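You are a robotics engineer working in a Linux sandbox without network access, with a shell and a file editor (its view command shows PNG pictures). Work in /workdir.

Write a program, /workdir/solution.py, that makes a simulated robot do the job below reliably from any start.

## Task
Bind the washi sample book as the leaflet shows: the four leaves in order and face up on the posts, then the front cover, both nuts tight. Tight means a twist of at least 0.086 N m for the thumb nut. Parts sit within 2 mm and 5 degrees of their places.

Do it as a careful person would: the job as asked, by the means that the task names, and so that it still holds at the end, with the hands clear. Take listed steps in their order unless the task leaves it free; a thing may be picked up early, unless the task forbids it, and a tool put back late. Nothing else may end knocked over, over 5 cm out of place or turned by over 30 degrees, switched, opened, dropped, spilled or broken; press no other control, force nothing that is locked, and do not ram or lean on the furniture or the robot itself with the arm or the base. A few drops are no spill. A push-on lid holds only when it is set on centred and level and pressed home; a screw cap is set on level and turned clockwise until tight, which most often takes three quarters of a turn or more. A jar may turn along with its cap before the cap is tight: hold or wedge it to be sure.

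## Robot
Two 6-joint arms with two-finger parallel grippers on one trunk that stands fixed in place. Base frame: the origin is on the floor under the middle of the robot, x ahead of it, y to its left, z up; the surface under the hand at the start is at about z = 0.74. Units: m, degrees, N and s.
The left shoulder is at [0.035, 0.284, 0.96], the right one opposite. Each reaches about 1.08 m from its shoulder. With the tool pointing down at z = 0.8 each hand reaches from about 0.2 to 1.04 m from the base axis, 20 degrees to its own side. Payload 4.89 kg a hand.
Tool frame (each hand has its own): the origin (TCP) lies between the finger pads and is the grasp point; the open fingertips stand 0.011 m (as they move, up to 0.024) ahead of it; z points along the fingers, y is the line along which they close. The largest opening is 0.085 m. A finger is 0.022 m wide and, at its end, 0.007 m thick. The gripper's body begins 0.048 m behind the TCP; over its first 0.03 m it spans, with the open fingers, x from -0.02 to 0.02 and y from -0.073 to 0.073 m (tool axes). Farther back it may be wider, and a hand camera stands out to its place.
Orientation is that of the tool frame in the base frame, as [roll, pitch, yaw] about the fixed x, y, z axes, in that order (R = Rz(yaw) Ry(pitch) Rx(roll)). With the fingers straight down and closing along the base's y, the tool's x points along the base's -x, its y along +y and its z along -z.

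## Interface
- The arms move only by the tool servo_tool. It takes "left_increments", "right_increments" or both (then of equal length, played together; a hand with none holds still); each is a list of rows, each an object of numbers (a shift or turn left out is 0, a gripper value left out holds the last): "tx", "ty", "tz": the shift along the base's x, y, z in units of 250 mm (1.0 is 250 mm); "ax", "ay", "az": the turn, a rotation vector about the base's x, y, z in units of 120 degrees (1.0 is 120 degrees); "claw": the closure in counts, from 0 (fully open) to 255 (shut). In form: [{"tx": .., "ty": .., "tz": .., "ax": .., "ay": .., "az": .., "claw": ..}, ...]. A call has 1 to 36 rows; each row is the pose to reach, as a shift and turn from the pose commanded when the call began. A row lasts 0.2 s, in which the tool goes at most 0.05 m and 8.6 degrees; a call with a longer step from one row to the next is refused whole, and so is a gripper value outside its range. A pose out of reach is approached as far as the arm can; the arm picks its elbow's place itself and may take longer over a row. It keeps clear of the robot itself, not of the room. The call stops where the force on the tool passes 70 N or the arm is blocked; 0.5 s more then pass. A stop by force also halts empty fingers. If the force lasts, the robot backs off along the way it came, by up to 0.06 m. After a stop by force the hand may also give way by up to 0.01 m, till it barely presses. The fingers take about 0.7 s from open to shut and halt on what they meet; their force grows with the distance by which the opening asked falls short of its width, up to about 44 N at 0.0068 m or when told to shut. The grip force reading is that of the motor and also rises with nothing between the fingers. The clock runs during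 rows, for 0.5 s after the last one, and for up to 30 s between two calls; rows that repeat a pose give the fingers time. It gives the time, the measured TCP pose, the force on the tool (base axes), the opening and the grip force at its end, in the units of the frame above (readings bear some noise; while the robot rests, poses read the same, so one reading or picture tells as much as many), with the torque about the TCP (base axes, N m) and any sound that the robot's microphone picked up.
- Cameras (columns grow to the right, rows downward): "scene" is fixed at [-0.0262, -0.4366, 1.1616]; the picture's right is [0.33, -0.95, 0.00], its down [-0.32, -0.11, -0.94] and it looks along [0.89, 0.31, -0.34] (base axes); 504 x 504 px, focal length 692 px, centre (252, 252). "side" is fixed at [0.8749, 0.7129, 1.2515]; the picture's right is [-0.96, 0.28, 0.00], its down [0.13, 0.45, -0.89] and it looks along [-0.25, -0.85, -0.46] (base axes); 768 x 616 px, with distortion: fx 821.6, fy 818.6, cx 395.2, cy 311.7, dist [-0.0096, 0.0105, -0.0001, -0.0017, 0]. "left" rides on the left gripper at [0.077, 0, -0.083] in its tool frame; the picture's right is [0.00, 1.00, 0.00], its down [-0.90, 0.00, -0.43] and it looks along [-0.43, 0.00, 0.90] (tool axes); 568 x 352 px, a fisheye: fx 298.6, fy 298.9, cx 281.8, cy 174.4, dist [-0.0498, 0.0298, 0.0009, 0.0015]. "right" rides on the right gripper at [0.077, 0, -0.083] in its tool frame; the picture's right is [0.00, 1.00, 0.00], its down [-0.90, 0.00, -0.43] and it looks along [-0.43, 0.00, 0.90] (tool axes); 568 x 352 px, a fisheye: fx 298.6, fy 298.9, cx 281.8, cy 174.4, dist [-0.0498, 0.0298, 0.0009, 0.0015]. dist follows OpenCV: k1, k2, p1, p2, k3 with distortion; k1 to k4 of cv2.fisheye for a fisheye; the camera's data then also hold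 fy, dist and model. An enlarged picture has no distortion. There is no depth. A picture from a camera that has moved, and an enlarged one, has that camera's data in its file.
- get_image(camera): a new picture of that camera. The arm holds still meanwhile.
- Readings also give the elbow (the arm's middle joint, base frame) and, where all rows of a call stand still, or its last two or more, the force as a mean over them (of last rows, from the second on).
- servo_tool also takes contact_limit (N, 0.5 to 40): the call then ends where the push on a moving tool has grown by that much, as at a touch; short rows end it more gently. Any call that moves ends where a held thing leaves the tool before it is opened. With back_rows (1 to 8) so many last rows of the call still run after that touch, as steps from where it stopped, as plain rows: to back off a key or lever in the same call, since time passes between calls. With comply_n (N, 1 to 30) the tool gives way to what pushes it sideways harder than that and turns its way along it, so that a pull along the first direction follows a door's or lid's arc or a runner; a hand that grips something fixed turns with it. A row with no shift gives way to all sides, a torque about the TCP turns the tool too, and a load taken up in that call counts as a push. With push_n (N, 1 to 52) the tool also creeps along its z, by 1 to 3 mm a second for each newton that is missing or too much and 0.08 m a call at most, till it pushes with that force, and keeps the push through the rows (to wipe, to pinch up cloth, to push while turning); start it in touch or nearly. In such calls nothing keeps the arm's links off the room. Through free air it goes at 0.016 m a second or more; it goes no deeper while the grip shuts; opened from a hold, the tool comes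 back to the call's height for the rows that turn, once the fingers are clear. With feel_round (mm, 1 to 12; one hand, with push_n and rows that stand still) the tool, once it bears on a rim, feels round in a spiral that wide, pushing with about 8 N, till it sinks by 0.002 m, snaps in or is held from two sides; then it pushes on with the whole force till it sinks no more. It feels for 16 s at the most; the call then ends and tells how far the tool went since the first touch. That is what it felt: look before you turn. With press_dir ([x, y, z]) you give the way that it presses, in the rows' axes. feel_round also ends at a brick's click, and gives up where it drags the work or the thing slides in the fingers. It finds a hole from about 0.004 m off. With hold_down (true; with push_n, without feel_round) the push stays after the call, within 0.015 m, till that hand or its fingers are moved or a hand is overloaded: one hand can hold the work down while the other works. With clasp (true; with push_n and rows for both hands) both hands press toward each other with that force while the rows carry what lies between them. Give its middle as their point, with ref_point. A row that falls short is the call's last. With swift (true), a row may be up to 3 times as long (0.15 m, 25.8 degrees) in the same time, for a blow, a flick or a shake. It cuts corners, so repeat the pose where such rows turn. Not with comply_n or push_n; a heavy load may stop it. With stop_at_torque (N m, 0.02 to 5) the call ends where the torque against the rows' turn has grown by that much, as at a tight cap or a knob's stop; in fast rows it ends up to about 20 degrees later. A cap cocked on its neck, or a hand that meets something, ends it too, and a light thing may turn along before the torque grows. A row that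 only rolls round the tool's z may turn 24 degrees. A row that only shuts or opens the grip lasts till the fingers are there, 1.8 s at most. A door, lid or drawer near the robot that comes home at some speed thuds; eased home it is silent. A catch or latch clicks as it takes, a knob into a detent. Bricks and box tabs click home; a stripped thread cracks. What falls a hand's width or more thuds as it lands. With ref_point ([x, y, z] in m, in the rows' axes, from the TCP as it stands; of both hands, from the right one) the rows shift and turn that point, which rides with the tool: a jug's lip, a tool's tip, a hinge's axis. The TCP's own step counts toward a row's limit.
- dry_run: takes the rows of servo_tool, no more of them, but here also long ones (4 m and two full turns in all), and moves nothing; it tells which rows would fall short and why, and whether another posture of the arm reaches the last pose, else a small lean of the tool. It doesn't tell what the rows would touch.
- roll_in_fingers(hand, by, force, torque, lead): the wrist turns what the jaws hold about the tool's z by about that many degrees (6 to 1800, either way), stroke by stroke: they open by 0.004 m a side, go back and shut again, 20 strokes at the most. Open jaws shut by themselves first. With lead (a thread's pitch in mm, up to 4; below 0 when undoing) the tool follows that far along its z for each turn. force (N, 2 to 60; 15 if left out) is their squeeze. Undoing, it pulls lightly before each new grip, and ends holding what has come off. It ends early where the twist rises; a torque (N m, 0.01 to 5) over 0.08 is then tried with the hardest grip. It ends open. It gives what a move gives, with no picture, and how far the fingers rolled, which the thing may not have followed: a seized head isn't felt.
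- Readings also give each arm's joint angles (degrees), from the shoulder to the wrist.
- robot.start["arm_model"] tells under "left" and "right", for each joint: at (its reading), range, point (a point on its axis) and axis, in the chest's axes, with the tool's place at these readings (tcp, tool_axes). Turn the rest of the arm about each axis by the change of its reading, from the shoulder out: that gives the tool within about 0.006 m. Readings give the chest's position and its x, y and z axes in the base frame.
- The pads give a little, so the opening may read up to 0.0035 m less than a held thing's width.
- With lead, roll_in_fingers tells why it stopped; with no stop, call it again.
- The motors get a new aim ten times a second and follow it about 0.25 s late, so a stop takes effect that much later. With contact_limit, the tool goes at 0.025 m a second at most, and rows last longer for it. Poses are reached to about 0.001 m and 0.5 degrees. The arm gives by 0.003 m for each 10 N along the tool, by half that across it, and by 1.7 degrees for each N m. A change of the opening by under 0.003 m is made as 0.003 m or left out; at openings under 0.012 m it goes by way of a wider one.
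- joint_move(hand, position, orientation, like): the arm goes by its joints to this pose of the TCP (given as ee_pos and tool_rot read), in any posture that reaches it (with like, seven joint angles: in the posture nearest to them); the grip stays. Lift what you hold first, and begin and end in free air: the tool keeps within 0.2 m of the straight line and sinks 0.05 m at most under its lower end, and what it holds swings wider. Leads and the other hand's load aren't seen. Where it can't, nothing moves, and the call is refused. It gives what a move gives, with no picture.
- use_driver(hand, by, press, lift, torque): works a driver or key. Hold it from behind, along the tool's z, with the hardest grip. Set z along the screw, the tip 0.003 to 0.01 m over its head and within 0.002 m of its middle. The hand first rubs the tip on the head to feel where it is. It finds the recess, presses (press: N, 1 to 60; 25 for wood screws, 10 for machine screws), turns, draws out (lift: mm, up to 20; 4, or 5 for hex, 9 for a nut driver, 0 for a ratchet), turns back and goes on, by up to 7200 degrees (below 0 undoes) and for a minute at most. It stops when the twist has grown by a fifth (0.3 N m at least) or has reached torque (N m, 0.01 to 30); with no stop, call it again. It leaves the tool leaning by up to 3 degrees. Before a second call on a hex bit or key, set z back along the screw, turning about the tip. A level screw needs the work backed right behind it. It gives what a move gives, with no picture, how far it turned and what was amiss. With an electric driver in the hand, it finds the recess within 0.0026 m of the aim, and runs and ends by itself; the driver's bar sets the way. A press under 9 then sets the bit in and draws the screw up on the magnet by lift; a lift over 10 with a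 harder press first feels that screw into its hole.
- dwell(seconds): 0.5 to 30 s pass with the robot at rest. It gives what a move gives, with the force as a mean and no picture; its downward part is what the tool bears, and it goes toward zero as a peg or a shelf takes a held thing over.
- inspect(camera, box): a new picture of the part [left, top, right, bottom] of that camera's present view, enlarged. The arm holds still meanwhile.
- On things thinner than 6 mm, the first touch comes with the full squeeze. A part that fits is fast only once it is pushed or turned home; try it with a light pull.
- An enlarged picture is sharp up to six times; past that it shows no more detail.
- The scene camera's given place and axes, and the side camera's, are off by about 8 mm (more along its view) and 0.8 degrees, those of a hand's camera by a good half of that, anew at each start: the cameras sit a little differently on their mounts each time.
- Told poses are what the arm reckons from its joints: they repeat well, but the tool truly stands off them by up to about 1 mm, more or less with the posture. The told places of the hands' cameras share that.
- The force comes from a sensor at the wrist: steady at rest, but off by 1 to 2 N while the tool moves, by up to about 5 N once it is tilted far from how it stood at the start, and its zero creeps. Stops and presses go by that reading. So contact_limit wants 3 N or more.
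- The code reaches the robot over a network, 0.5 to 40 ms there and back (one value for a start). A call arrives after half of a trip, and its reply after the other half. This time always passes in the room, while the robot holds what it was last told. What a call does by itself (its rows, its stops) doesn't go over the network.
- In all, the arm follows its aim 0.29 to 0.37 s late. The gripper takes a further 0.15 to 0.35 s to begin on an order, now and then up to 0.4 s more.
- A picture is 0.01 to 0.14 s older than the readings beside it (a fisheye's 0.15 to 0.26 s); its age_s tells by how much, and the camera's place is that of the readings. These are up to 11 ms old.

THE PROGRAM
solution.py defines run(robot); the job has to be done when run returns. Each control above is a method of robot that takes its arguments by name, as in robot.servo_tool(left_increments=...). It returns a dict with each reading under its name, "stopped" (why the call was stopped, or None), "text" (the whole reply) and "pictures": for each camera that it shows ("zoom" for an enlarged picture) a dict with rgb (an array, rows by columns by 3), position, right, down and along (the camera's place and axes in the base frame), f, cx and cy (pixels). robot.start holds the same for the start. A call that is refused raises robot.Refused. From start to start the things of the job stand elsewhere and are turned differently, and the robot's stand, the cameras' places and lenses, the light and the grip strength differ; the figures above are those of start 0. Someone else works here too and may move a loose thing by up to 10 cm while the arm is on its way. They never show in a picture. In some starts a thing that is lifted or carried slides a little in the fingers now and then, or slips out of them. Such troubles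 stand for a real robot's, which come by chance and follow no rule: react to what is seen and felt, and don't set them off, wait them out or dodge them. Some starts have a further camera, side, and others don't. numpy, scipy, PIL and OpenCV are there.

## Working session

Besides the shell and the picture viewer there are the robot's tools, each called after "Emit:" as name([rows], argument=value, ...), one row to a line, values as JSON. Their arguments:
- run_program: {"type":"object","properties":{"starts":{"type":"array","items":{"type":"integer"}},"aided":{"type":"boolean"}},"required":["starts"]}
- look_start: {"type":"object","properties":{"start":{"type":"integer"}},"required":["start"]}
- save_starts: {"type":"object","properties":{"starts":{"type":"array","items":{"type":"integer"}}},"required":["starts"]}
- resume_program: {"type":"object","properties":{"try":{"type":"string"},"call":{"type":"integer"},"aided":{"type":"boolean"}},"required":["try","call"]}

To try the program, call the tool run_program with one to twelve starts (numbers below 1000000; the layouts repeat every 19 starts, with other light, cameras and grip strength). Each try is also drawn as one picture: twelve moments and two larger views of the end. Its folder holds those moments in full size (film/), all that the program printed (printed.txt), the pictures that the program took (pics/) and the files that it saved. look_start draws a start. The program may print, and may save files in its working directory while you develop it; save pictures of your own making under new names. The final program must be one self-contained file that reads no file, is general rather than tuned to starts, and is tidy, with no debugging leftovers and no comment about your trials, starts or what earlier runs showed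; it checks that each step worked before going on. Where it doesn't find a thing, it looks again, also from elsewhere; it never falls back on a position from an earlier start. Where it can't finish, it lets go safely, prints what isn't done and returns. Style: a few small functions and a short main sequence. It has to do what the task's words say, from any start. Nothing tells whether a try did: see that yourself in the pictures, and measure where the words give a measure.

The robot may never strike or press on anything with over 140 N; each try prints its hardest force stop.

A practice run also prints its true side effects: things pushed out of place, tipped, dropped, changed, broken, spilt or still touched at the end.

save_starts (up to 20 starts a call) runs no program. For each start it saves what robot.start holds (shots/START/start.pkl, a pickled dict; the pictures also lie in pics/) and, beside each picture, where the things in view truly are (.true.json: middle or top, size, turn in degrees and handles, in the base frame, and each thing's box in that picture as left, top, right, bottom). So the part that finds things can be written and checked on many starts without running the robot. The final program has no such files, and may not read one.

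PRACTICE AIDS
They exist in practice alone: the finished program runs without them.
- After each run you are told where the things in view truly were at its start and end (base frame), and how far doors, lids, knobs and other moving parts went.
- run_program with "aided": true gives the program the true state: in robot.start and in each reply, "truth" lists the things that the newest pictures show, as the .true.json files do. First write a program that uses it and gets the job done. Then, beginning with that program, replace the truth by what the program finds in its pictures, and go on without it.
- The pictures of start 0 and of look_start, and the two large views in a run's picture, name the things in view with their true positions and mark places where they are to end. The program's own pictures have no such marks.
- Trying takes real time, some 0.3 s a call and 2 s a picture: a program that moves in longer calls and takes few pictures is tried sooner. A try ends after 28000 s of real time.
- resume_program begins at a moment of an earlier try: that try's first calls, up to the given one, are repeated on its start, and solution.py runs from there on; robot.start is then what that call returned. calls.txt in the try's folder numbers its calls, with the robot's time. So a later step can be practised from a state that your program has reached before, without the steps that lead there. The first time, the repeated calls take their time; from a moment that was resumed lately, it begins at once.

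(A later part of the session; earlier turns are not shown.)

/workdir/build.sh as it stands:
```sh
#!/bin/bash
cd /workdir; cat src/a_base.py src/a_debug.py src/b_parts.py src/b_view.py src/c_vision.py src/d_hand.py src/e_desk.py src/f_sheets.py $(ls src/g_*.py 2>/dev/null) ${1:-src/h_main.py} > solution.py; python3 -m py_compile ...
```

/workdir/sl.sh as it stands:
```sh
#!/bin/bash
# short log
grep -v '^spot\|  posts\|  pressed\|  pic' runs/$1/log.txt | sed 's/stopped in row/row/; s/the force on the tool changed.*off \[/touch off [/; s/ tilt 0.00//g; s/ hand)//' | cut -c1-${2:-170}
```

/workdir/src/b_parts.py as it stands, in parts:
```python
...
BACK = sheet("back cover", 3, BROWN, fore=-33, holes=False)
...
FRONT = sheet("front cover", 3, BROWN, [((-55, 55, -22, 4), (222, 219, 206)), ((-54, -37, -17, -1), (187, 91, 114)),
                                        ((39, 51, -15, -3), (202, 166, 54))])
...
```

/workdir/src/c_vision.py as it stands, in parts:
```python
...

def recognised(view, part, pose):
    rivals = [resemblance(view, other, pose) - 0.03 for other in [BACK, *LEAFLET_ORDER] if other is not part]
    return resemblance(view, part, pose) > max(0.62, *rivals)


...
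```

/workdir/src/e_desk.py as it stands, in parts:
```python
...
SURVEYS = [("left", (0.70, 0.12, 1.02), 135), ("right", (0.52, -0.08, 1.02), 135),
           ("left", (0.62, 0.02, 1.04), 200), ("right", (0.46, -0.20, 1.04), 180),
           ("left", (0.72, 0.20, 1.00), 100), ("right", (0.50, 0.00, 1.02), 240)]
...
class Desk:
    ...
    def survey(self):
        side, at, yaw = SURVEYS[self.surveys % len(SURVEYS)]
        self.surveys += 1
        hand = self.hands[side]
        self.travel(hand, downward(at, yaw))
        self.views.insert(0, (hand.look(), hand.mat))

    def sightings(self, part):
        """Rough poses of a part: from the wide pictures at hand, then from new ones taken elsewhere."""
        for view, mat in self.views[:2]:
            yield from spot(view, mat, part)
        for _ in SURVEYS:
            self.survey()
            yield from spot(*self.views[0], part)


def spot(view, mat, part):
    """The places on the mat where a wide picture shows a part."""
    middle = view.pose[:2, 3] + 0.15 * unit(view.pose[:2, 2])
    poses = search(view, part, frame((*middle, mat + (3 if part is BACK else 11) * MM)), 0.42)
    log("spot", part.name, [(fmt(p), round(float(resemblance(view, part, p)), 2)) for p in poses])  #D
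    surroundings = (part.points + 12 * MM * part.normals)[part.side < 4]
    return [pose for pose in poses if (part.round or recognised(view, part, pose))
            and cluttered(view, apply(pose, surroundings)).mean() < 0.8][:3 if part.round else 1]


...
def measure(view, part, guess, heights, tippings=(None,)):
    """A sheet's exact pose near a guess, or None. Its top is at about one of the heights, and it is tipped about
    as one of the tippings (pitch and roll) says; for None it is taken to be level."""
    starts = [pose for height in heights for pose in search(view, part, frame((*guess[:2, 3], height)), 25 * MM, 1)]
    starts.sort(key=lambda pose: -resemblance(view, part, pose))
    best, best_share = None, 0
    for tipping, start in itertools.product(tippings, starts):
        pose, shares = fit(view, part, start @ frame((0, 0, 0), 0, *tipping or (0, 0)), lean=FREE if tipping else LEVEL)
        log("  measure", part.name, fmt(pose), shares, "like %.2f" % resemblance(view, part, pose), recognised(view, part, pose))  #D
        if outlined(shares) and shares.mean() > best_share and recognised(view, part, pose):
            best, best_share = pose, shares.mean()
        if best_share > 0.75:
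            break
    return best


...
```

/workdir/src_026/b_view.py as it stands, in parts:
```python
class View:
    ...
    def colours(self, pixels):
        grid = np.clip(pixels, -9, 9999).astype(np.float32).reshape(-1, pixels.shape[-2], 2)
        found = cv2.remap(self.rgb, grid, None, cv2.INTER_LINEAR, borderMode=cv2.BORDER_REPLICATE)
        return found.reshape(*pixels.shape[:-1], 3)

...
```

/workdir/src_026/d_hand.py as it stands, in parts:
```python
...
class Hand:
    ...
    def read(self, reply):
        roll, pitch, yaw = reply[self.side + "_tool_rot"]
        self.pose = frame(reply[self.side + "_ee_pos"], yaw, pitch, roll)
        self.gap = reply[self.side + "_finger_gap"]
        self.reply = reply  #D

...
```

```bash
cd /workdir && cp -r src src_030 && python3 - <<'P'
import re
def sub(f,a,b):
    s=open(f).read(); assert s.count(a)==1,(f,a,s.count(a)); open(f,'w').write(s.replace(a,b))
sub('src/e_desk.py','''        """Rough poses of a part: from the wide pictures at hand, then from new ones taken elsewhere."""
        for view, mat in self.views[:2]:
            yield from spot(view, mat, part)
        for _ in SURVEYS:
            self.survey()
            yield from spot(*self.views[0], part)
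''','''        """Rough poses of a part: from the wide pictures at hand, then from new ones taken elsewhere.
        The covers are coloured like the bench, so at first only a close match counts for them."""
        close = 0.77 if part in (BACK, FRONT) else 0
        for view, mat in self.views[:2]:
            yield from spot(view, mat, part, close)
        for least in (close, close, close, 0, 0, 0, 0, 0, 0):
            self.survey()
            yield from spot(*self.views[0], part, least)
''')
sub('src/e_desk.py','def spot(view, mat, part):','def spot(view, mat, part, least=0):')
sub('src/e_desk.py','''    return [pose for pose in poses if (part.round or recognised(view, part, pose))
''','''    return [pose for pose in poses if (part.round or recognised(view, part, pose, least))
''')
sub('src/e_desk.py','best, best_share = None, 0\n','best, best_share = None, 0.45\n')
sub('src/c_vision.py','def recognised(view, part, pose):','def recognised(view, part, pose, least=0):')
sub('src/c_vision.py','max(0.62, *rivals)','max(0.62, least, *rivals)')
sub('src/b_view.py','''        grid = np.clip(pixels, -9, 9999).astype(np.float32).reshape(-1, pixels.shape[-2], 2)
        found = cv2.remap(self.rgb, grid, None''','''        table = np.clip(pixels, -9, 9999).astype(np.float32).reshape(-1, pixels.shape[-2], 2)
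        found = cv2.remap(self.rgb, table, None''')
P
./build.sh; ls shots/3/pics; python3 - <<'P'
import cv2,numpy as np,glob
ims=[]
for s in range(19):
    f=glob.glob(f'/workdir/shots/{s}/pics/*scene.png')[0]
    ims.append(cv2.resize(cv2.imread(f),(400,400),interpolation=cv2.INTER_AREA))
ims.append(ims[0]*0)
cv2.imwrite('/workdir/v/m.png',np.vstack([np.hstack(ims[k:k+5]) for k in range(0,20,5)]))
P
```

```text
1152 solution.py
000_left.json
000_left.png
000_left.true.json
000_right.json
000_right.png
000_right.true.json
000_scene.json
000_scene.png
000_scene.true.json
000_side.json
000_side.png
000_side.true.json
```

View /workdir/v/m.png

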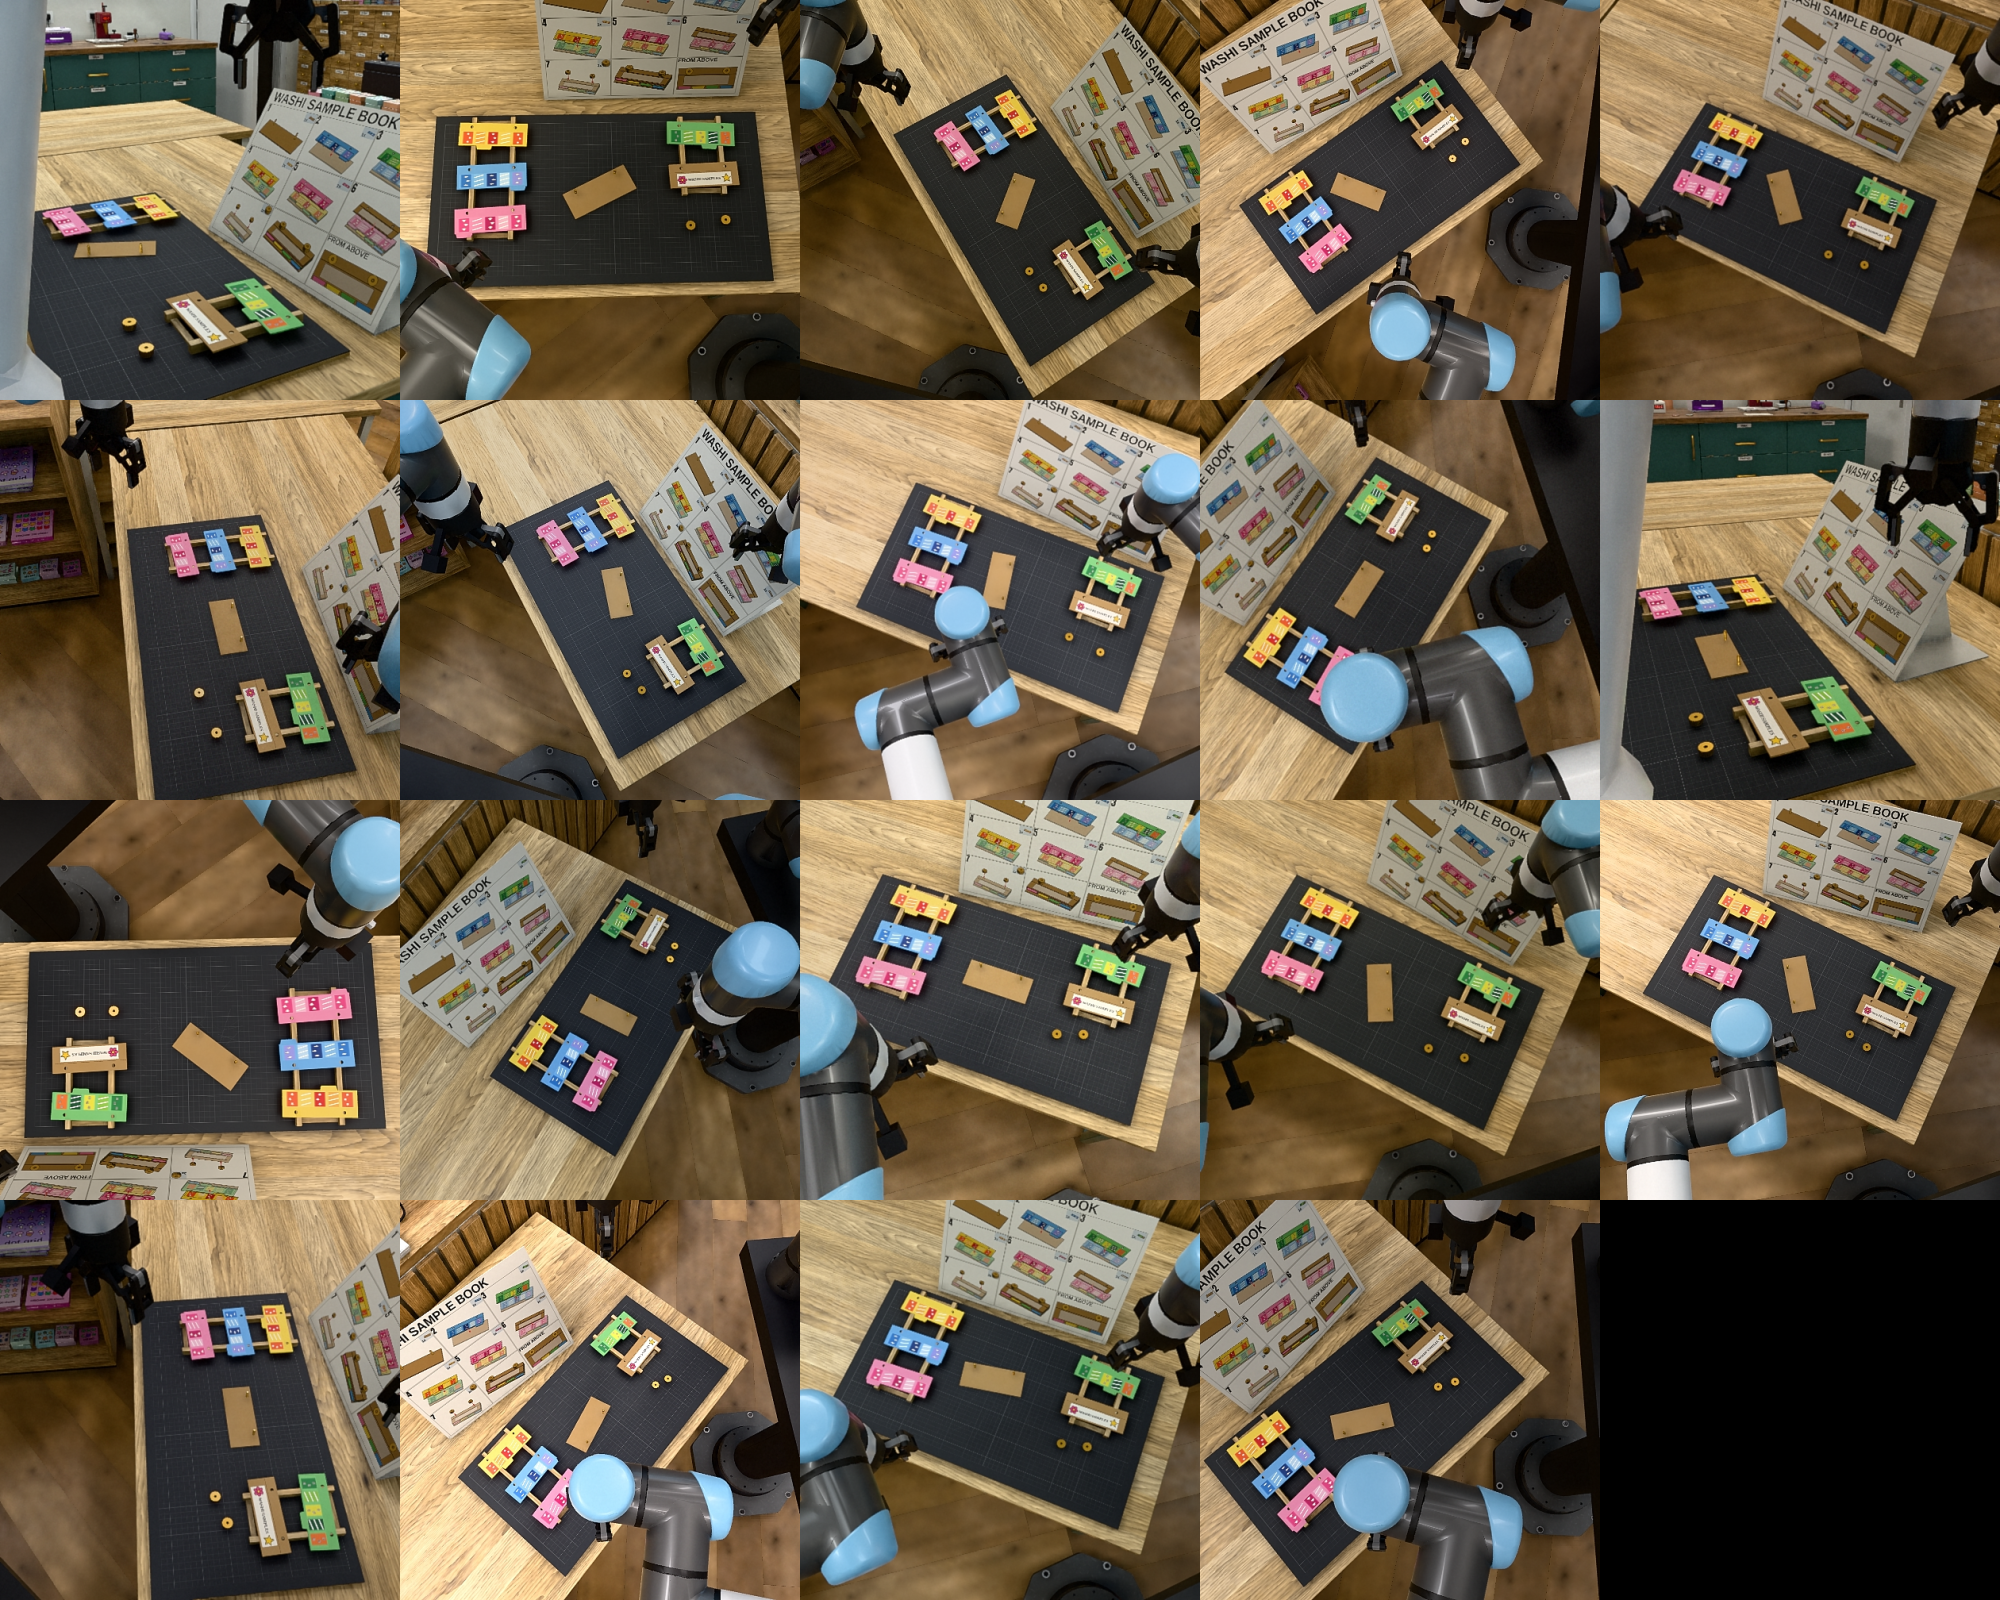

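Emit:
run_program(starts=[28,29,30,31,32,33,34,35,36,37,38,39])

```text
start 28: the program ran to its end; ended at 714 s after 348 calls; force stops 0; side effects: none; picture: runs/031_start28/film.png
truly, at the start (base frame, m): back cover middle [0.639, -0.011, 0.758], turned -134.0 degrees; blue sample leaf middle [0.803, 0.129, 0.763], turned -132.0 degrees; green sample leaf middle [0.565, -0.239, 0.763], turned -137.0 degrees; yellow sample leaf middle [0.868, 0.067, 0.763], turned -136.0 degrees; pink sample leaf middle [0.738, 0.192, 0.763], turned -131.0 degrees; front cover middle [0.503, -0.179, 0.763], turned -132.0 degrees; thumb nut middle [0.47, -0.084, 0.753], turned -134.0 degrees; thumb nut middle [0.425, -0.131, 0.753], turned -134.0 degrees; short leaf rest middle [0.536, -0.211, 0.755], turned -134.0 degrees; sample book leaflet middle [0.9, -0.188, 0.873], turned -129.0 degrees; long leaf rest middle [0.806, 0.127, 0.755], turned -134.0 degrees; black work mat middle [0.628, 0.0, 0.744], turned -134.0 degrees
truly, at the end (base frame, m): back cover middle [0.657, -0.013, 0.758], turned -137.0 degrees; blue sample leaf middle [0.657, -0.013, 0.752], turned -137.0 degrees; green sample leaf middle [0.656, -0.013, 0.754], turned -137.0 degrees; yellow sample leaf middle [0.656, -0.013, 0.756], turned -137.0 degrees; pink sample leaf middle [0.656, -0.013, 0.758], turned -137.0 degrees; front cover middle [0.659, -0.015, 0.76], turned -137.0 degrees; thumb nut middle [0.703, 0.003, 0.767], turned 157.0 degrees; thumb nut middle [0.637, -0.058, 0.767], turned 155.0 degrees; short leaf rest middle [0.535, -0.216, 0.755], turned -131.0 degrees
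The book is bound and both nuts are tight.

start 29: the program ran to its end; ended at 777 s after 380 calls; force stops 0; side effects: none; picture: runs/031_start29/film.png
truly, at the start (base frame, m): back cover middle [0.678, 0.005, 0.758], turned 7.0 degrees; blue sample leaf middle [0.819, 0.149, 0.763], turned -133.0 degrees; green sample leaf middle [0.578, -0.217, 0.763], turned -138.0 degrees; yellow sample leaf middle [0.884, 0.086, 0.763], turned -137.0 degrees; pink sample leaf middle [0.755, 0.212, 0.763], turned -132.0 degrees; front cover middle [0.517, -0.157, 0.763], turned -133.0 degrees; thumb nut middle [0.484, -0.061, 0.753], turned -135.0 degrees; thumb nut middle [0.439, -0.108, 0.753], turned -135.0 degrees; short leaf rest middle [0.549, -0.188, 0.755], turned -135.0 degrees; sample book leaflet middle [0.761, -0.279, 0.873], turned -136.0 degrees; long leaf rest middle [0.822, 0.146, 0.755], turned -135.0 degrees; black work mat middle [0.643, 0.021, 0.744], turned -135.0 degrees
truly, at the end (base frame, m): back cover middle [0.686, 0.005, 0.758], turned 4.0 degrees; blue sample leaf middle [0.686, 0.005, 0.752], turned 3.0 degrees; green sample leaf middle [0.685, 0.005, 0.754], turned 4.0 degrees; yellow sample leaf middle [0.685, 0.005, 0.756], turned 3.0 degrees; pink sample leaf middle [0.685, 0.005, 0.758], turned 3.0 degrees; front cover middle [0.685, 0.009, 0.76], turned 3.0 degrees; thumb nut middle [0.639, 0.022, 0.767], turned 105.0 degrees; thumb nut middle [0.729, 0.028, 0.767], turned 176.0 degrees; short leaf rest middle [0.549, -0.188, 0.755], turned -135.0 degrees
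The book is bound and both nuts are tight.

start 30: the program ran to its end; ended at 783 s after 379 calls; force stops 0; side effects: none; picture: runs/031_start30/film.png
truly, at the start (base frame, m): back cover middle [0.649, -0.058, 0.758], turned 138.0 degrees; blue sample leaf middle [0.786, 0.036, 0.763], turned -134.0 degrees; green sample leaf middle [0.537, -0.324, 0.763], turned -139.0 degrees; yellow sample leaf middle [0.849, -0.028, 0.763], turned -138.0 degrees; pink sample leaf middle [0.723, 0.101, 0.763], turned -133.0 degrees; front cover middle [0.477, -0.263, 0.763], turned -134.0 degrees; thumb nut middle [0.447, -0.167, 0.753], turned -136.0 degrees; thumb nut middle [0.422, -0.202, 0.753], turned 35.0 degrees; short leaf rest middle [0.509, -0.295, 0.755], turned -136.0 degrees; black work mat middle [0.607, -0.088, 0.744], turned -136.0 degrees; long leaf rest middle [0.789, 0.034, 0.755], turned -136.0 degrees; sample book leaflet middle [0.903, -0.264, 0.873], turned -144.0 degrees
truly, at the end (base frame, m): back cover middle [0.658, -0.059, 0.758], turned 140.0 degrees; blue sample leaf middle [0.658, -0.06, 0.752], turned 140.0 degrees; green sample leaf middle [0.658, -0.059, 0.754], turned 140.0 degrees; yellow sample leaf middle [0.659, -0.06, 0.756], turned 140.0 degrees; pink sample leaf middle [0.659, -0.059, 0.758], turned 140.0 degrees; front cover middle [0.656, -0.062, 0.76], turned 139.0 degrees; thumb nut middle [0.68, -0.103, 0.767], turned -100.0 degrees; thumb nut middle [0.611, -0.046, 0.767], turned 62.0 degrees; short leaf rest middle [0.509, -0.295, 0.755], turned -136.0 degrees
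The book is bound and both nuts are tight.

start 31: the program ran to its end; ended at 713 s after 354 calls; force stops 0; side effects: none; picture: runs/031_start31/film.png
truly, at the start (base frame, m): back cover middle [0.718, -0.082, 0.758], turned -135.0 degrees; blue sample leaf middle [0.885, 0.056, 0.763], turned -133.0 degrees; green sample leaf middle [0.641, -0.308, 0.763], turned -138.0 degrees; yellow sample leaf middle [0.948, -0.008, 0.763], turned -137.0 degrees; pink sample leaf middle [0.821, 0.119, 0.763], turned -132.0 degrees; front cover middle [0.58, -0.248, 0.763], turned -133.0 degrees; thumb nut middle [0.561, -0.139, 0.753], turned 68.0 degrees; thumb nut middle [0.537, -0.187, 0.753], turned 17.0 degrees; short leaf rest middle [0.612, -0.279, 0.755], turned -135.0 degrees; black work mat middle [0.707, -0.071, 0.744], turned -135.0 degrees; long leaf rest middle [0.887, 0.053, 0.755], turned -135.0 degrees
truly, at the end (base frame, m): back cover middle [0.725, -0.08, 0.758], turned -133.0 degrees; blue sample leaf middle [0.726, -0.079, 0.752], turned -133.0 degrees; green sample leaf middle [0.725, -0.08, 0.754], turned -133.0 degrees; yellow sample leaf middle [0.725, -0.08, 0.756], turned -132.0 degrees; pink sample leaf middle [0.726, -0.08, 0.758], turned -132.0 degrees; front cover middle [0.728, -0.082, 0.76], turned -132.0 degrees; thumb nut middle [0.709, -0.126, 0.767], turned 3.0 degrees; thumb nut middle [0.77, -0.06, 0.767], turned -32.0 degrees; short leaf rest middle [0.612, -0.279, 0.755], turned -135.0 degrees
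The book is bound and both nuts are tight.

start 32: the program ran to its end; ended at 911 s after 471 calls; force stops 0; side effects: none; picture: runs/031_start32/film.png
truly, at the start (base frame, m): back cover middle [0.64, -0.053, 0.758], turned 165.0 degrees; blue sample leaf middle [0.813, 0.068, 0.763], turned -132.0 degrees; green sample leaf middle [0.574, -0.299, 0.763], turned -137.0 degrees; yellow sample leaf middle [0.878, 0.006, 0.763], turned -136.0 degrees; pink sample leaf middle [0.748, 0.131, 0.763], turned -131.0 degrees; front cover middle [0.512, -0.239, 0.763], turned -132.0 degrees; thumb nut middle [0.479, -0.12, 0.753], turned 4.0 degrees; thumb nut middle [0.434, -0.191, 0.753], turned -134.0 degrees; short leaf rest middle [0.545, -0.271, 0.755], turned -134.0 degrees; sample book leaflet middle [0.83, -0.315, 0.873], turned -140.0 degrees; black work mat middle [0.637, -0.061, 0.744], turned -134.0 degrees; long leaf rest middle [0.816, 0.065, 0.755], turned -134.0 degrees
truly, at the end (base frame, m): back cover middle [0.646, -0.044, 0.758], turned 171.0 degrees; blue sample leaf middle [0.647, -0.044, 0.752], turned 171.0 degrees; green sample leaf middle [0.647, -0.044, 0.754], turned 171.0 degrees; yellow sample leaf middle [0.647, -0.044, 0.756], turned 171.0 degrees; pink sample leaf middle [0.647, -0.044, 0.758], turned 171.0 degrees; front cover middle [0.646, -0.047, 0.76], turned 171.0 degrees; thumb nut middle [0.599, -0.056, 0.767], turned -119.0 degrees; thumb nut middle [0.688, -0.071, 0.767], turned -64.0 degrees; short leaf rest middle [0.545, -0.27, 0.755], turned -134.0 degrees
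The book is bound and both nuts are tight.

start 33: the program ran to its end; ended at 993 s after 457 calls; force stops 0; side effects: none; picture: runs/031_start33/film.png
truly, at the start (base frame, m): back cover middle [0.723, 0.067, 0.758], turned -8.0 degrees; blue sample leaf middle [0.885, 0.197, 0.763], turned -133.0 degrees; green sample leaf middle [0.641, -0.167, 0.763], turned -138.0 degrees; yellow sample leaf middle [0.948, 0.134, 0.763], turned -137.0 degrees; pink sample leaf middle [0.821, 0.261, 0.763], turned -132.0 degrees; front cover middle [0.58, -0.106, 0.763], turned -133.0 degrees; thumb nut middle [0.564, -0.008, 0.753], turned 49.0 degrees; thumb nut middle [0.522, -0.035, 0.753], turned -150.0 degrees; short leaf rest middle [0.612, -0.138, 0.755], turned -135.0 degrees; black work mat middle [0.707, 0.071, 0.744], turned -135.0 degrees; long leaf rest middle [0.887, 0.194, 0.755], turned -135.0 degrees; sample book leaflet middle [0.952, -0.148, 0.873], turned -123.0 degrees
truly, at the end (base frame, m): back cover middle [0.731, 0.069, 0.758], turned 0.0 degrees; blue sample leaf middle [0.731, 0.068, 0.752], turned 0.0 degrees; green sample leaf middle [0.731, 0.069, 0.754], turned 1.0 degrees; yellow sample leaf middle [0.73, 0.068, 0.756], turned 0.0 degrees; pink sample leaf middle [0.731, 0.068, 0.758], turned 0.0 degrees; front cover middle [0.73, 0.072, 0.76], turned 0.0 degrees; thumb nut middle [0.776, 0.089, 0.767], turned 164.0 degrees; thumb nut middle [0.686, 0.088, 0.767], turned -28.0 degrees; short leaf rest middle [0.612, -0.138, 0.755], turned -135.0 degrees
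The book is bound and both nuts are tight.

start 34: the program ran to its end; ended at 738 s after 361 calls; force stops 0; side effects: none; picture: runs/031_start34/film.png
truly, at the start (base frame, m): back cover middle [0.655, 0.007, 0.758], turned -135.0 degrees; blue sample leaf middle [0.82, 0.145, 0.763], turned -133.0 degrees; green sample leaf middle [0.578, -0.219, 0.763], turned -138.0 degrees; yellow sample leaf middle [0.884, 0.082, 0.763], turned -137.0 degrees; pink sample leaf middle [0.756, 0.209, 0.763], turned -132.0 degrees; front cover middle [0.517, -0.159, 0.763], turned -133.0 degrees; thumb nut middle [0.484, -0.064, 0.753], turned -135.0 degrees; thumb nut middle [0.46, -0.111, 0.753], turned -136.0 degrees; short leaf rest middle [0.549, -0.191, 0.755], turned -135.0 degrees; long leaf rest middle [0.823, 0.143, 0.755], turned -135.0 degrees; black work mat middle [0.643, 0.018, 0.744], turned -135.0 degrees; sample book leaflet middle [0.917, -0.172, 0.873], turned -129.0 degrees
truly, at the end (base frame, m): back cover middle [0.664, 0.01, 0.758], turned -139.0 degrees; blue sample leaf middle [0.664, 0.01, 0.752], turned -139.0 degrees; green sample leaf middle [0.664, 0.01, 0.754], turned -139.0 degrees; yellow sample leaf middle [0.664, 0.011, 0.756], turned -139.0 degrees; pink sample leaf middle [0.664, 0.011, 0.758], turned -139.0 degrees; front cover middle [0.666, 0.007, 0.76], turned -139.0 degrees; thumb nut middle [0.644, -0.034, 0.767], turned 146.0 degrees; thumb nut middle [0.711, 0.025, 0.767], turned -142.0 degrees; short leaf rest middle [0.549, -0.191, 0.755], turned -135.0 degrees
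The book is bound and both nuts are tight.

start 35: the program ran to its end; ended at 806 s after 398 calls; force stops 0; side effects: none; picture: runs/031_start35/film.png
truly, at the start (base frame, m): back cover middle [0.665, -0.064, 0.758], turned 58.0 degrees; blue sample leaf middle [0.814, 0.056, 0.763], turned -133.0 degrees; green sample leaf middle [0.57, -0.308, 0.763], turned -138.0 degrees; yellow sample leaf middle [0.878, -0.008, 0.763], turned -137.0 degrees; pink sample leaf middle [0.75, 0.119, 0.763], turned -132.0 degrees; front cover middle [0.509, -0.247, 0.763], turned -133.0 degrees; thumb nut middle [0.477, -0.152, 0.753], turned -135.0 degrees; thumb nut middle [0.442, -0.166, 0.753], turned -90.0 degrees; short leaf rest middle [0.541, -0.279, 0.755], turned -135.0 degrees; long leaf rest middle [0.817, 0.053, 0.755], turned -135.0 degrees; black work mat middle [0.636, -0.071, 0.744], turned -135.0 degrees
truly, at the end (base frame, m): back cover middle [0.674, -0.061, 0.758], turned 65.0 degrees; blue sample leaf middle [0.675, -0.06, 0.752], turned 65.0 degrees; green sample leaf middle [0.675, -0.061, 0.754], turned 64.0 degrees; yellow sample leaf middle [0.675, -0.062, 0.756], turned 65.0 degrees; pink sample leaf middle [0.675, -0.06, 0.758], turned 65.0 degrees; front cover middle [0.671, -0.06, 0.76], turned 65.0 degrees; thumb nut middle [0.637, -0.093, 0.767], turned 180.0 degrees; thumb nut middle [0.675, -0.012, 0.767], turned -141.0 degrees; short leaf rest middle [0.542, -0.279, 0.755], turned -135.0 degrees
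The book is bound and both nuts are tight.

start 36: the program ran to its end; ended at 709 s after 360 calls; force stops 0; side effects: none; picture: runs/031_start36/film.png
truly, at the start (base frame, m): back cover middle [0.709, 0.031, 0.758], turned -125.0 degrees; blue sample leaf middle [0.849, 0.162, 0.763], turned -133.0 degrees; green sample leaf middle [0.605, -0.202, 0.763], turned -138.0 degrees; yellow sample leaf middle [0.913, 0.098, 0.763], turned -137.0 degrees; pink sample leaf middle [0.785, 0.225, 0.763], turned -132.0 degrees; front cover middle [0.544, -0.142, 0.763], turned -133.0 degrees; thumb nut middle [0.513, -0.046, 0.753], turned -135.0 degrees; thumb nut middle [0.484, -0.094, 0.753], turned -73.0 degrees; short leaf rest middle [0.576, -0.173, 0.755], turned -135.0 degrees; sample book leaflet middle [0.898, -0.157, 0.873], turned -133.0 degrees; black work mat middle [0.672, 0.035, 0.744], turned -135.0 degrees; long leaf rest middle [0.852, 0.159, 0.755], turned -135.0 degrees
truly, at the end (base frame, m): back cover middle [0.709, 0.028, 0.758], turned -125.0 degrees; blue sample leaf middle [0.708, 0.028, 0.752], turned -125.0 degrees; green sample leaf middle [0.709, 0.028, 0.754], turned -126.0 degrees; yellow sample leaf middle [0.708, 0.028, 0.756], turned -125.0 degrees; pink sample leaf middle [0.708, 0.028, 0.758], turned -125.0 degrees; front cover middle [0.711, 0.026, 0.76], turned -125.0 degrees; thumb nut middle [0.751, 0.054, 0.767], turned -138.0 degrees; thumb nut middle [0.699, -0.02, 0.767], turned 41.0 degrees; short leaf rest middle [0.577, -0.173, 0.755], turned -135.0 degrees
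The book is bound and both nuts are tight.

start 37: the program ran to its end; ended at 722 s after 345 calls; force stops 0; side effects: none; picture: runs/031_start37/film.png
truly, at the start (base frame, m): back cover middle [0.686, -0.029, 0.758], turned 16.0 degrees; blue sample leaf middle [0.849, 0.091, 0.763], turned -133.0 degrees; green sample leaf middle [0.605, -0.273, 0.763], turned -138.0 degrees; yellow sample leaf middle [0.913, 0.027, 0.763], turned -137.0 degrees; pink sample leaf middle [0.785, 0.155, 0.763], turned -132.0 degrees; front cover middle [0.544, -0.212, 0.763], turned -133.0 degrees; thumb nut middle [0.513, -0.117, 0.753], turned -135.0 degrees; thumb nut middle [0.473, -0.131, 0.753], turned -115.0 degrees; short leaf rest middle [0.576, -0.244, 0.755], turned -135.0 degrees; sample book leaflet middle [0.903, -0.261, 0.873], turned -126.0 degrees; black work mat middle [0.672, -0.035, 0.744], turned -135.0 degrees; till plug middle [0.877, -0.778, 0.926], turned 45.0 degrees; outlet box middle [0.877, -0.778, 0.912], turned 45.0 degrees; long leaf rest middle [0.852, 0.088, 0.755], turned -135.0 degrees
truly, at the end (base frame, m): back cover middle [0.698, -0.026, 0.758], turned 16.0 degrees; blue sample leaf middle [0.698, -0.027, 0.752], turned 16.0 degrees; green sample leaf middle [0.697, -0.026, 0.754], turned 16.0 degrees; yellow sample leaf middle [0.698, -0.026, 0.756], turned 16.0 degrees; pink sample leaf middle [0.698, -0.027, 0.758], turned 16.0 degrees; front cover middle [0.696, -0.023, 0.76], turned 16.0 degrees; thumb nut middle [0.736, 0.006, 0.767], turned 126.0 degrees; thumb nut middle [0.65, -0.02, 0.767], turned 151.0 degrees; short leaf rest middle [0.577, -0.244, 0.755], turned -135.0 degrees
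The book is bound and both nuts are tight.

start 38: the program ran to its end; ended at 781 s after 382 calls; force stops 0; side effects: none; picture: runs/031_start38/film.png
truly, at the start (base frame, m): back cover middle [0.761, -0.013, 0.758], turned 112.0 degrees; blue sample leaf middle [0.883, 0.059, 0.763], turned -134.0 degrees; green sample leaf middle [0.633, -0.3, 0.763], turned -139.0 degrees; yellow sample leaf middle [0.946, -0.005, 0.763], turned -138.0 degrees; pink sample leaf middle [0.821, 0.124, 0.763], turned -133.0 degrees; front cover middle [0.573, -0.239, 0.763], turned -134.0 degrees; thumb nut middle [0.543, -0.143, 0.753], turned -136.0 degrees; thumb nut middle [0.496, -0.188, 0.753], turned -136.0 degrees; short leaf rest middle [0.604, -0.271, 0.755], turned -136.0 degrees; black work mat middle [0.704, -0.064, 0.744], turned -136.0 degrees; sample book leaflet middle [0.846, -0.359, 0.873], turned -131.0 degrees
truly, at the end (base frame, m): back cover middle [0.763, -0.013, 0.758], turned 113.0 degrees; blue sample leaf middle [0.763, -0.013, 0.752], turned 113.0 degrees; green sample leaf middle [0.764, -0.013, 0.754], turned 113.0 degrees; yellow sample leaf middle [0.764, -0.013, 0.756], turned 113.0 degrees; pink sample leaf middle [0.764, -0.013, 0.758], turned 113.0 degrees; front cover middle [0.761, -0.014, 0.76], turned 113.0 degrees; thumb nut middle [0.727, 0.021, 0.767], turned 103.0 degrees; thumb nut middle [0.762, -0.062, 0.767], turned 111.0 degrees; short leaf rest middle [0.605, -0.271, 0.755], turned -136.0 degrees
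The book is bound and both nuts are tight.

start 39: the program ran to its end; ended at 724 s after 363 calls; force stops 0; side effects: none; picture: runs/031_start39/film.png
truly, at the start (base frame, m): back cover middle [0.682, 0.044, 0.758], turned -109.0 degrees; blue sample leaf middle [0.857, 0.178, 0.763], turned -133.0 degrees; green sample leaf middle [0.612, -0.186, 0.763], turned -138.0 degrees; yellow sample leaf middle [0.92, 0.114, 0.763], turned -137.0 degrees; pink sample leaf middle [0.793, 0.241, 0.763], turned -132.0 degrees; front cover middle [0.552, -0.125, 0.763], turned -133.0 degrees; thumb nut middle [0.502, -0.029, 0.753], turned -131.0 degrees; thumb nut middle [0.459, -0.086, 0.753], turned -31.0 degrees; sample book leaflet middle [0.832, -0.239, 0.873], turned -135.0 degrees; short leaf rest middle [0.583, -0.157, 0.755], turned -135.0 degrees; black work mat middle [0.679, 0.051, 0.744], turned -135.0 degrees; long leaf rest middle [0.86, 0.175, 0.755], turned -135.0 degrees
truly, at the end (base frame, m): back cover middle [0.687, 0.035, 0.758], turned -106.0 degrees; blue sample leaf middle [0.688, 0.035, 0.752], turned -106.0 degrees; green sample leaf middle [0.687, 0.035, 0.754], turned -107.0 degrees; yellow sample leaf middle [0.687, 0.035, 0.756], turned -107.0 degrees; pink sample leaf middle [0.687, 0.035, 0.758], turned -107.0 degrees; front cover middle [0.691, 0.034, 0.76], turned -107.0 degrees; thumb nut middle [0.719, 0.072, 0.767], turned -116.0 degrees; thumb nut middle [0.694, -0.014, 0.767], turned -11.0 degrees; short leaf rest middle [0.576, -0.162, 0.755], turned -135.0 degrees
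The book is bound and both nuts are tight.
```

```bash
cd /workdir && ./st.sh $(cd runs; ls -d 031_*); grep -c . /dev/null; for d in runs/031_*; do echo $d $(grep -c 'pic.*survey' $d/log.txt) $(grep -c 'pic.*find_sheet' $d/log.txt) $(grep -c 'pic.*look_down' $d/log.txt); done
```

```text
== 031_start28
call(0.14) calr(0.15) low14.0 low12.7 low10.2 low7.5 low8.5 | nut h(1.0,0.3,17.7,0) sunk1.75 ....... 45T 21T 5T seat0.44 R | nut h(0.6,0.3,16.4,1) sunk1.68 ....... 50T 17T 5T seat0.36 R
== 031_start29
call(0.16) calr(0.15) low13.8 low11.8 slide(-0,1,3deg) low8.4 low7.0 low7.7 | nut h(0.7,-0.0,18.1,0) sunk1.27 ....... 35T 24T 9T seat0.50 R SHORT@471.9 SHORT@472.8 MISS R SHORT@505.3 | nut SLIP@526.7 R | nut h(-0.0,0.1,18.0,0) sunk1.80 ....... 49T 15T 4T seat0.43 R
== 031_start30
call(0.19) calr(0.1) low14.0 low12.6 low10.2 SLIP@181.0 R | pink r180/18@0 R low8.9 low7.2 | nut h(0.1,-0.0,17.5,1) sunk1.69 ....... 32T 20T 19T seat0.45 R | nut h(0.6,-0.1,17.5,0) sunk1.98 ....... 59T 16T 12T seat0.61 R
== 031_start31
call(0.2) calr(0.13) low13.8 low12.6 low13.2 low8.0 low6.8 | nut h(-0.3,-0.1,17.7,0) sunk2.00 ....... 51T 43T 12T seat0.81 R | nut h(0.0,-0.1,17.5,0) sunk2.01 .... 34T ... 16T 29T 5T seat0.63 R
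== 031_start32
call(0.26) calr(0.13) SLIP@75.8 R | blue l0/0@0 low0.7 low0.6 low14.2 low11.7 low0.4 low0.4 low0.6 low0.6 R low10.4 low9.8 low7.2 | nut h(0.9,-0.1,18.0,1) sunk-0.25 h(0.8,-0.1,18.0,1) sunk1.76 ....... 33T 13T 14T seat0.43 R | nut SLIP@597.4 R | nut R TIP90 | nut R | nut h(0.6,-0.2,17.6,0) sunk1.71 ....... 53T 44T 13T seat0.48 R
== 031_start33
call(0.39) calr(0.22) SLIP@90.4 R | blue l180/18@0 MISS PUSH[0.25.0.]-0.1 R | blue l180/18@0 MISS PUSH[0.25.0.]3.2 PUSH[-70.0.0.]0.2 R | blue l180/18@0 MISS PUSH[0.25.0.]2.9 PUSH[-70.0.0.]0.2 R | blue l180/18@0 MISS PUSH[0.25.0.]3.3 PUSH[-70.0.0.]0.1 R | blue l180/18@0 MISS PUSH[0.25.0.]3.3 PUSH[-70.0.0.]0.5 R | blue l180/18@13 low17.3 low12.9 slide(-0,1,2deg) low10.4 low8.2 low7.2 | nut h(0.1,-0.1,17.7,0) sunk1.92 ....... 48T 35T 5T seat0.32 R | nut h(1.0,-0.1,17.1,1) sunk1.67 ....... 35T 20T 22T seat-0.11 R
== 031_start34
call(0.16) calr(0.2) low13.9 low13.8 SLIP@147.7 R | yellow l0/0@39 slide(1,3,3deg) low10.5 low8.6 low7.2 | nut h(0.4,-0.2,17.3,0) sunk2.09 ....... 34T 14T 20T seat0.84 R | nut h(0.4,-0.0,16.5,1) sunk1.86 ....... 61T 16T 17T seat0.75 R
== 031_start35
call(0.12) calr(0.19) low13.5 low11.6 low11.3 low8.9 SLIP@226.7 R | front r180/0@0 slide(-0,-1,3deg) low1.2 R low7.6 | nut h(0.6,-0.1,17.9,0) sunk2.20 ....... 54T 45F 14T 13T seat0.47 R | nut h(0.5,-0.1,17.3,0) sunk1.72 ....... 46T 24T 37T seat0.61 R
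== 031_start36
call(0.14) calr(0.22) low14.2 low1.3 low12.6 low1.7 low9.4 low9.6 low8.8 | nut h(-0.3,0.3,17.2,0) sunk2.33 ....... 30T 17T 2T seat0.45 R | nut h(0.8,0.3,17.8,1) sunk2.19 ....... 42T 12T 5T seat0.53 R
== 031_start37
call(0.16) calr(0.19) low13.6 low12.1 low9.5 low7.7 low6.8 | nut h(0.6,0.1,17.1,0) sunk2.15 ....... 25T 20T 1T seat0.84 R | nut h(0.5,0.1,17.4,0) sunk1.38 ....... 53T 14T 6T seat0.80 R
== 031_start38
call(0.19) calr(0.15) low14.0 low12.7 SHORT@139.4 SHORT@141.3 SHORT@142.7 low7.0 R | yellow l180/18@-52 R SHORT@194.5 SHORT@201.9 SHORT@203.0 | yellow l180/-12@52 low10.6 low8.4 low2.0 | nut h(-0.6,-0.1,17.9,0) sunk2.18 ....... 42T 35T 6T seat-0.01 R | nut h(-0.5,-0.1,17.2,0) sunk2.16 ....... 34T 17T 17T seat0.11 R
== 031_start39
call(0.13) calr(0.17) low14.0 low12.2 low11.5 low9.1 SLIP@201.9 R | front l0/18@0 low10.4 | nut SLIP@259.2 R | nut h(-0.3,0.1,17.1,0) sunk1.34 ....... 50T 13T 2T seat1.00 R | nut h(0.6,0.1,17.0,0) sunk1.66 ....... 60T 7T 5T seat0.63 R
0
runs/031_start28 4 5 2
runs/031_start29 4 5 7
runs/031_start30 8 7 2
runs/031_start31 3 5 2
runs/031_start32 6 7 9
runs/031_start33 12 11 2
runs/031_start34 5 6 2
runs/031_start35 10 7 2
runs/031_start36 4 5 2
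runs/031_start37 4 5 2
runs/031_start38 6 7 2
runs/031_start39 4 6 3
```

```bash
cd /workdir && ./sl.sh 031_start38 220 | sed -n '/preplan yellow/,/preplan pink/p' | head -80; grep -n -i "reach" runs/031_start38/calls.txt | head -5 | cut -c1-600
```

```text
preplan yellow leaf right 180 12 26 1.56 [0 0 0 0 0]
  measure yellow leaf (948.5 -8.3 763.8 yaw -138.03 tilt 0.11) [1.   1.   1.   1.   1.   0.67] like 0.90 True
on stack? (-65.8 -179.5 7.1 yaw 109.85)
preplan yellow leaf right 180 12 26 1.55 [0 0 0 0 0]
gripped sheet -0.1 F [1.3, 0.1, 4.9] T [-0.08, 0.19, -0.03] gap 0.0499 grip 17.6
   STOP right 139.4 SHORT off [ 78.34 -51.66  -5.08] F [0.9, 0.9, 0.2] T [-0.14, 0.15, 0.02] gap 0.0499 grip 17.2
  measure yellow leaf (890.4 18.2 779.6 yaw -75.48 tilt 0.17) [0.77 0.83 1.   1.   1.   0.17] like 0.86 True
  measure green leaf (757.8 -14.3 755.5 yaw 112.33) [0.93 1.   1.   1.   0.67 0.58] like 0.85 True
  post [-0.45 -0.2   0.  ] margin 1.51
  post [0. 0. 0.] margin 1.92
  book (757.4 -15.0 751.8 yaw 112.12) -> (757.6 -14.5 751.5 yaw 112.02)
held (24.9 0.4 26.8 yaw -179.87 tilt 12.20) -> (24.9 0.3 26.7 yaw -179.65 tilt 12.10)
   STOP right 141.3 SHORT off [136.55 -23.53  -1.52] F [1.9, 0.1, 0.9] T [-0.04, 0.26, 0.05] gap 0.0499 grip 16.9
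   STOP right 142.7 SHORT off [121.85 -21.83   5.28] F [1.4, 0.4, 0.9] T [-0.07, 0.19, 0.03] gap 0.0499 grip 17.0
   aim [-89.7  -27.08  -5.18] yaw 156.23
   aim [-0.54  0.48 -5.58] yaw 156.33
   aim [-0.14 -0.32 -5.38] yaw 156.33
   STOP right 148.5 row 12 (right: touch off [ 0.34 -0.5   6.64] F [1.1, 1.0, 1.9] T [-0.16, 0.15, 0.04] gap 0.0499 grip 16.3
lowered 7.0 F [1.1, 1.0, 1.9] T [-0.16, 0.15, 0.04] gap 0.0499 grip 16.3
  measure yellow leaf (754.2 -15.2 759.3 yaw -47.14) [1.   0.09 0.79 0.   0.33 0.08] like 0.80 True
RECOVER
preplan yellow leaf left 180 0 13 1.06 [0 0 0 0 0]
  measure yellow leaf (755.0 -17.2 764.8 yaw -46.02 tilt 7.06) [1.   1.   0.92 1.   1.   0.92] like 0.88 True
on stack? (-1.5 3.4 8.7 yaw -158.04 tilt 7.06)
plan yellow leaf left 180 18 -52 3.87 [0.39 0.79 1.5  1.5  1.43]
gripped sheet -0.1 F [-0.2, -0.2, -0.8] T [0.07, 0.01, -0.04] gap 0.0499 grip 17.6
  measure yellow leaf (800.2 87.0 784.3 yaw 112.12 tilt 1.14) [0.68 0.53 0.   1.   0.42 0.  ] like 0.60 False
  measure yellow leaf (799.7 86.1 787.0 yaw 112.08 tilt 10.47) [0.71 0.45 0.   0.58 0.25 0.  ] like 0.60 False
  measure yellow leaf (801.6 86.9 786.2 yaw 112.13 tilt 12.81) [0.64 0.52 0.   0.33 0.17 0.  ] like 0.57 False
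  measure yellow leaf (800.1 87.0 784.3 yaw 112.09 tilt 1.22) [0.68 0.53 0.   1.   0.42 0.  ] like 0.60 False
  measure yellow leaf (800.2 87.0 784.3 yaw 112.13 tilt 1.23) [0.68 0.52 0.   1.   0.42 0.  ] like 0.60 False
RECOVER
   STOP left 194.5 SHORT off [-120.27   17.15   -4.27] F [-0.4, -0.1, -0.5] T [0.01, -0.05, 0.01] gap 0.0499 grip 17.8
   STOP left 201.9 SHORT off [137.75  68.66  15.  ] F [-0.1, 0.0, -0.1] T [0.01, 0.0, -0.01] gap 0.0853 grip 0.0
  measure green leaf (753.4 -18.6 754.7 yaw 108.64) [0.94 0.92 1.   1.   0.75 0.42] like 0.88 True
  post [-0.35 -0.15  0.  ] margin 2.07
  post [0.2  0.05 0.  ] margin 2.22
  book (757.6 -14.5 751.5 yaw 112.02) -> (753.4 -18.7 750.7 yaw 108.27)
   STOP left 203.0 SHORT off [ -1.9   0.8 -10.3] F [0.2, 0.3, 0.7] T [-0.02, 0.0, 0.01] gap 0.0853 grip 0.0
preplan yellow leaf left 0 6 13 1.27 [0 0 0 0 0]
  measure yellow leaf (895.7 69.9 763.4 yaw 42.34 tilt 0.28) [1.   1.   1.   1.   1.   0.58] like 0.92 True
on stack? (39.6 -163.0 7.3 yaw -65.93)
plan yellow leaf left 180 -12 52 2.11 [0.5  0.29 0.48 0.29 0.  ]
gripped sheet -0.1 F [0.2, 0.3, -0.2] T [-0.05, -0.01, -0.01] gap 0.0499 grip 17.8
  measure yellow leaf (840.4 -31.6 784.2 yaw 108.75 tilt 0.27) [0.86 0.72 0.96 0.   0.75 0.58] like 0.77 True
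  measure yellow leaf (840.1 -31.6 784.3 yaw 108.76 tilt 1.86) [0.86 0.75 0.42 0.   0.75 0.5 ] like 0.77 True
  measure yellow leaf (841.7 -30.9 784.8 yaw 108.76 tilt 10.61) [0.83 0.52 0.08 0.   0.42 0.08] like 0.74 True
  measure yellow leaf (840.4 -31.6 784.2 yaw 108.75 tilt 0.24) [0.86 0.72 0.96 0.   0.83 0.58] like 0.77 True
  measure yellow leaf (840.4 -31.5 784.2 yaw 108.75 tilt 0.29) [0.86 0.72 0.96 0.   0.75 0.58] like 0.77 True
  measure green leaf (754.6 -18.8 755.1 yaw 108.72) [0.91 0.75 0.58 1.   0.42 0.67] like 0.81 True
  post [-0.5   0.55  0.  ] margin 2.08
  post [ 2.05 -0.6   0.  ] margin 1.48
  book (753.4 -18.7 750.7 yaw 108.27) -> (754.4 -18.5 751.1 yaw 108.53)
held (50.7 0.1 7.7 yaw -179.86 tilt 12.10) -> (50.3 -0.2 7.3 yaw 179.75 tilt 12.25)
   aim [-0.72 -0.64  0.35] yaw -0.20
   aim [ 0.28 -0.14  0.25] yaw -0.20
lowered 10.6 F [0.0, 0.9, 0.2] T [-0.12, -0.01, -0.01] gap 0.0499 grip 18.2
  measure yellow leaf (754.1 -18.0 756.5 yaw 108.66) [0.75 0.73 1.   0.   0.   0.5 ] like 0.75 True
on stack? (0.6 0.1 0.4 yaw 0.13)
preplan pink leaf left 180 0 0 0.93 [0 0 0 0 0 0]
```

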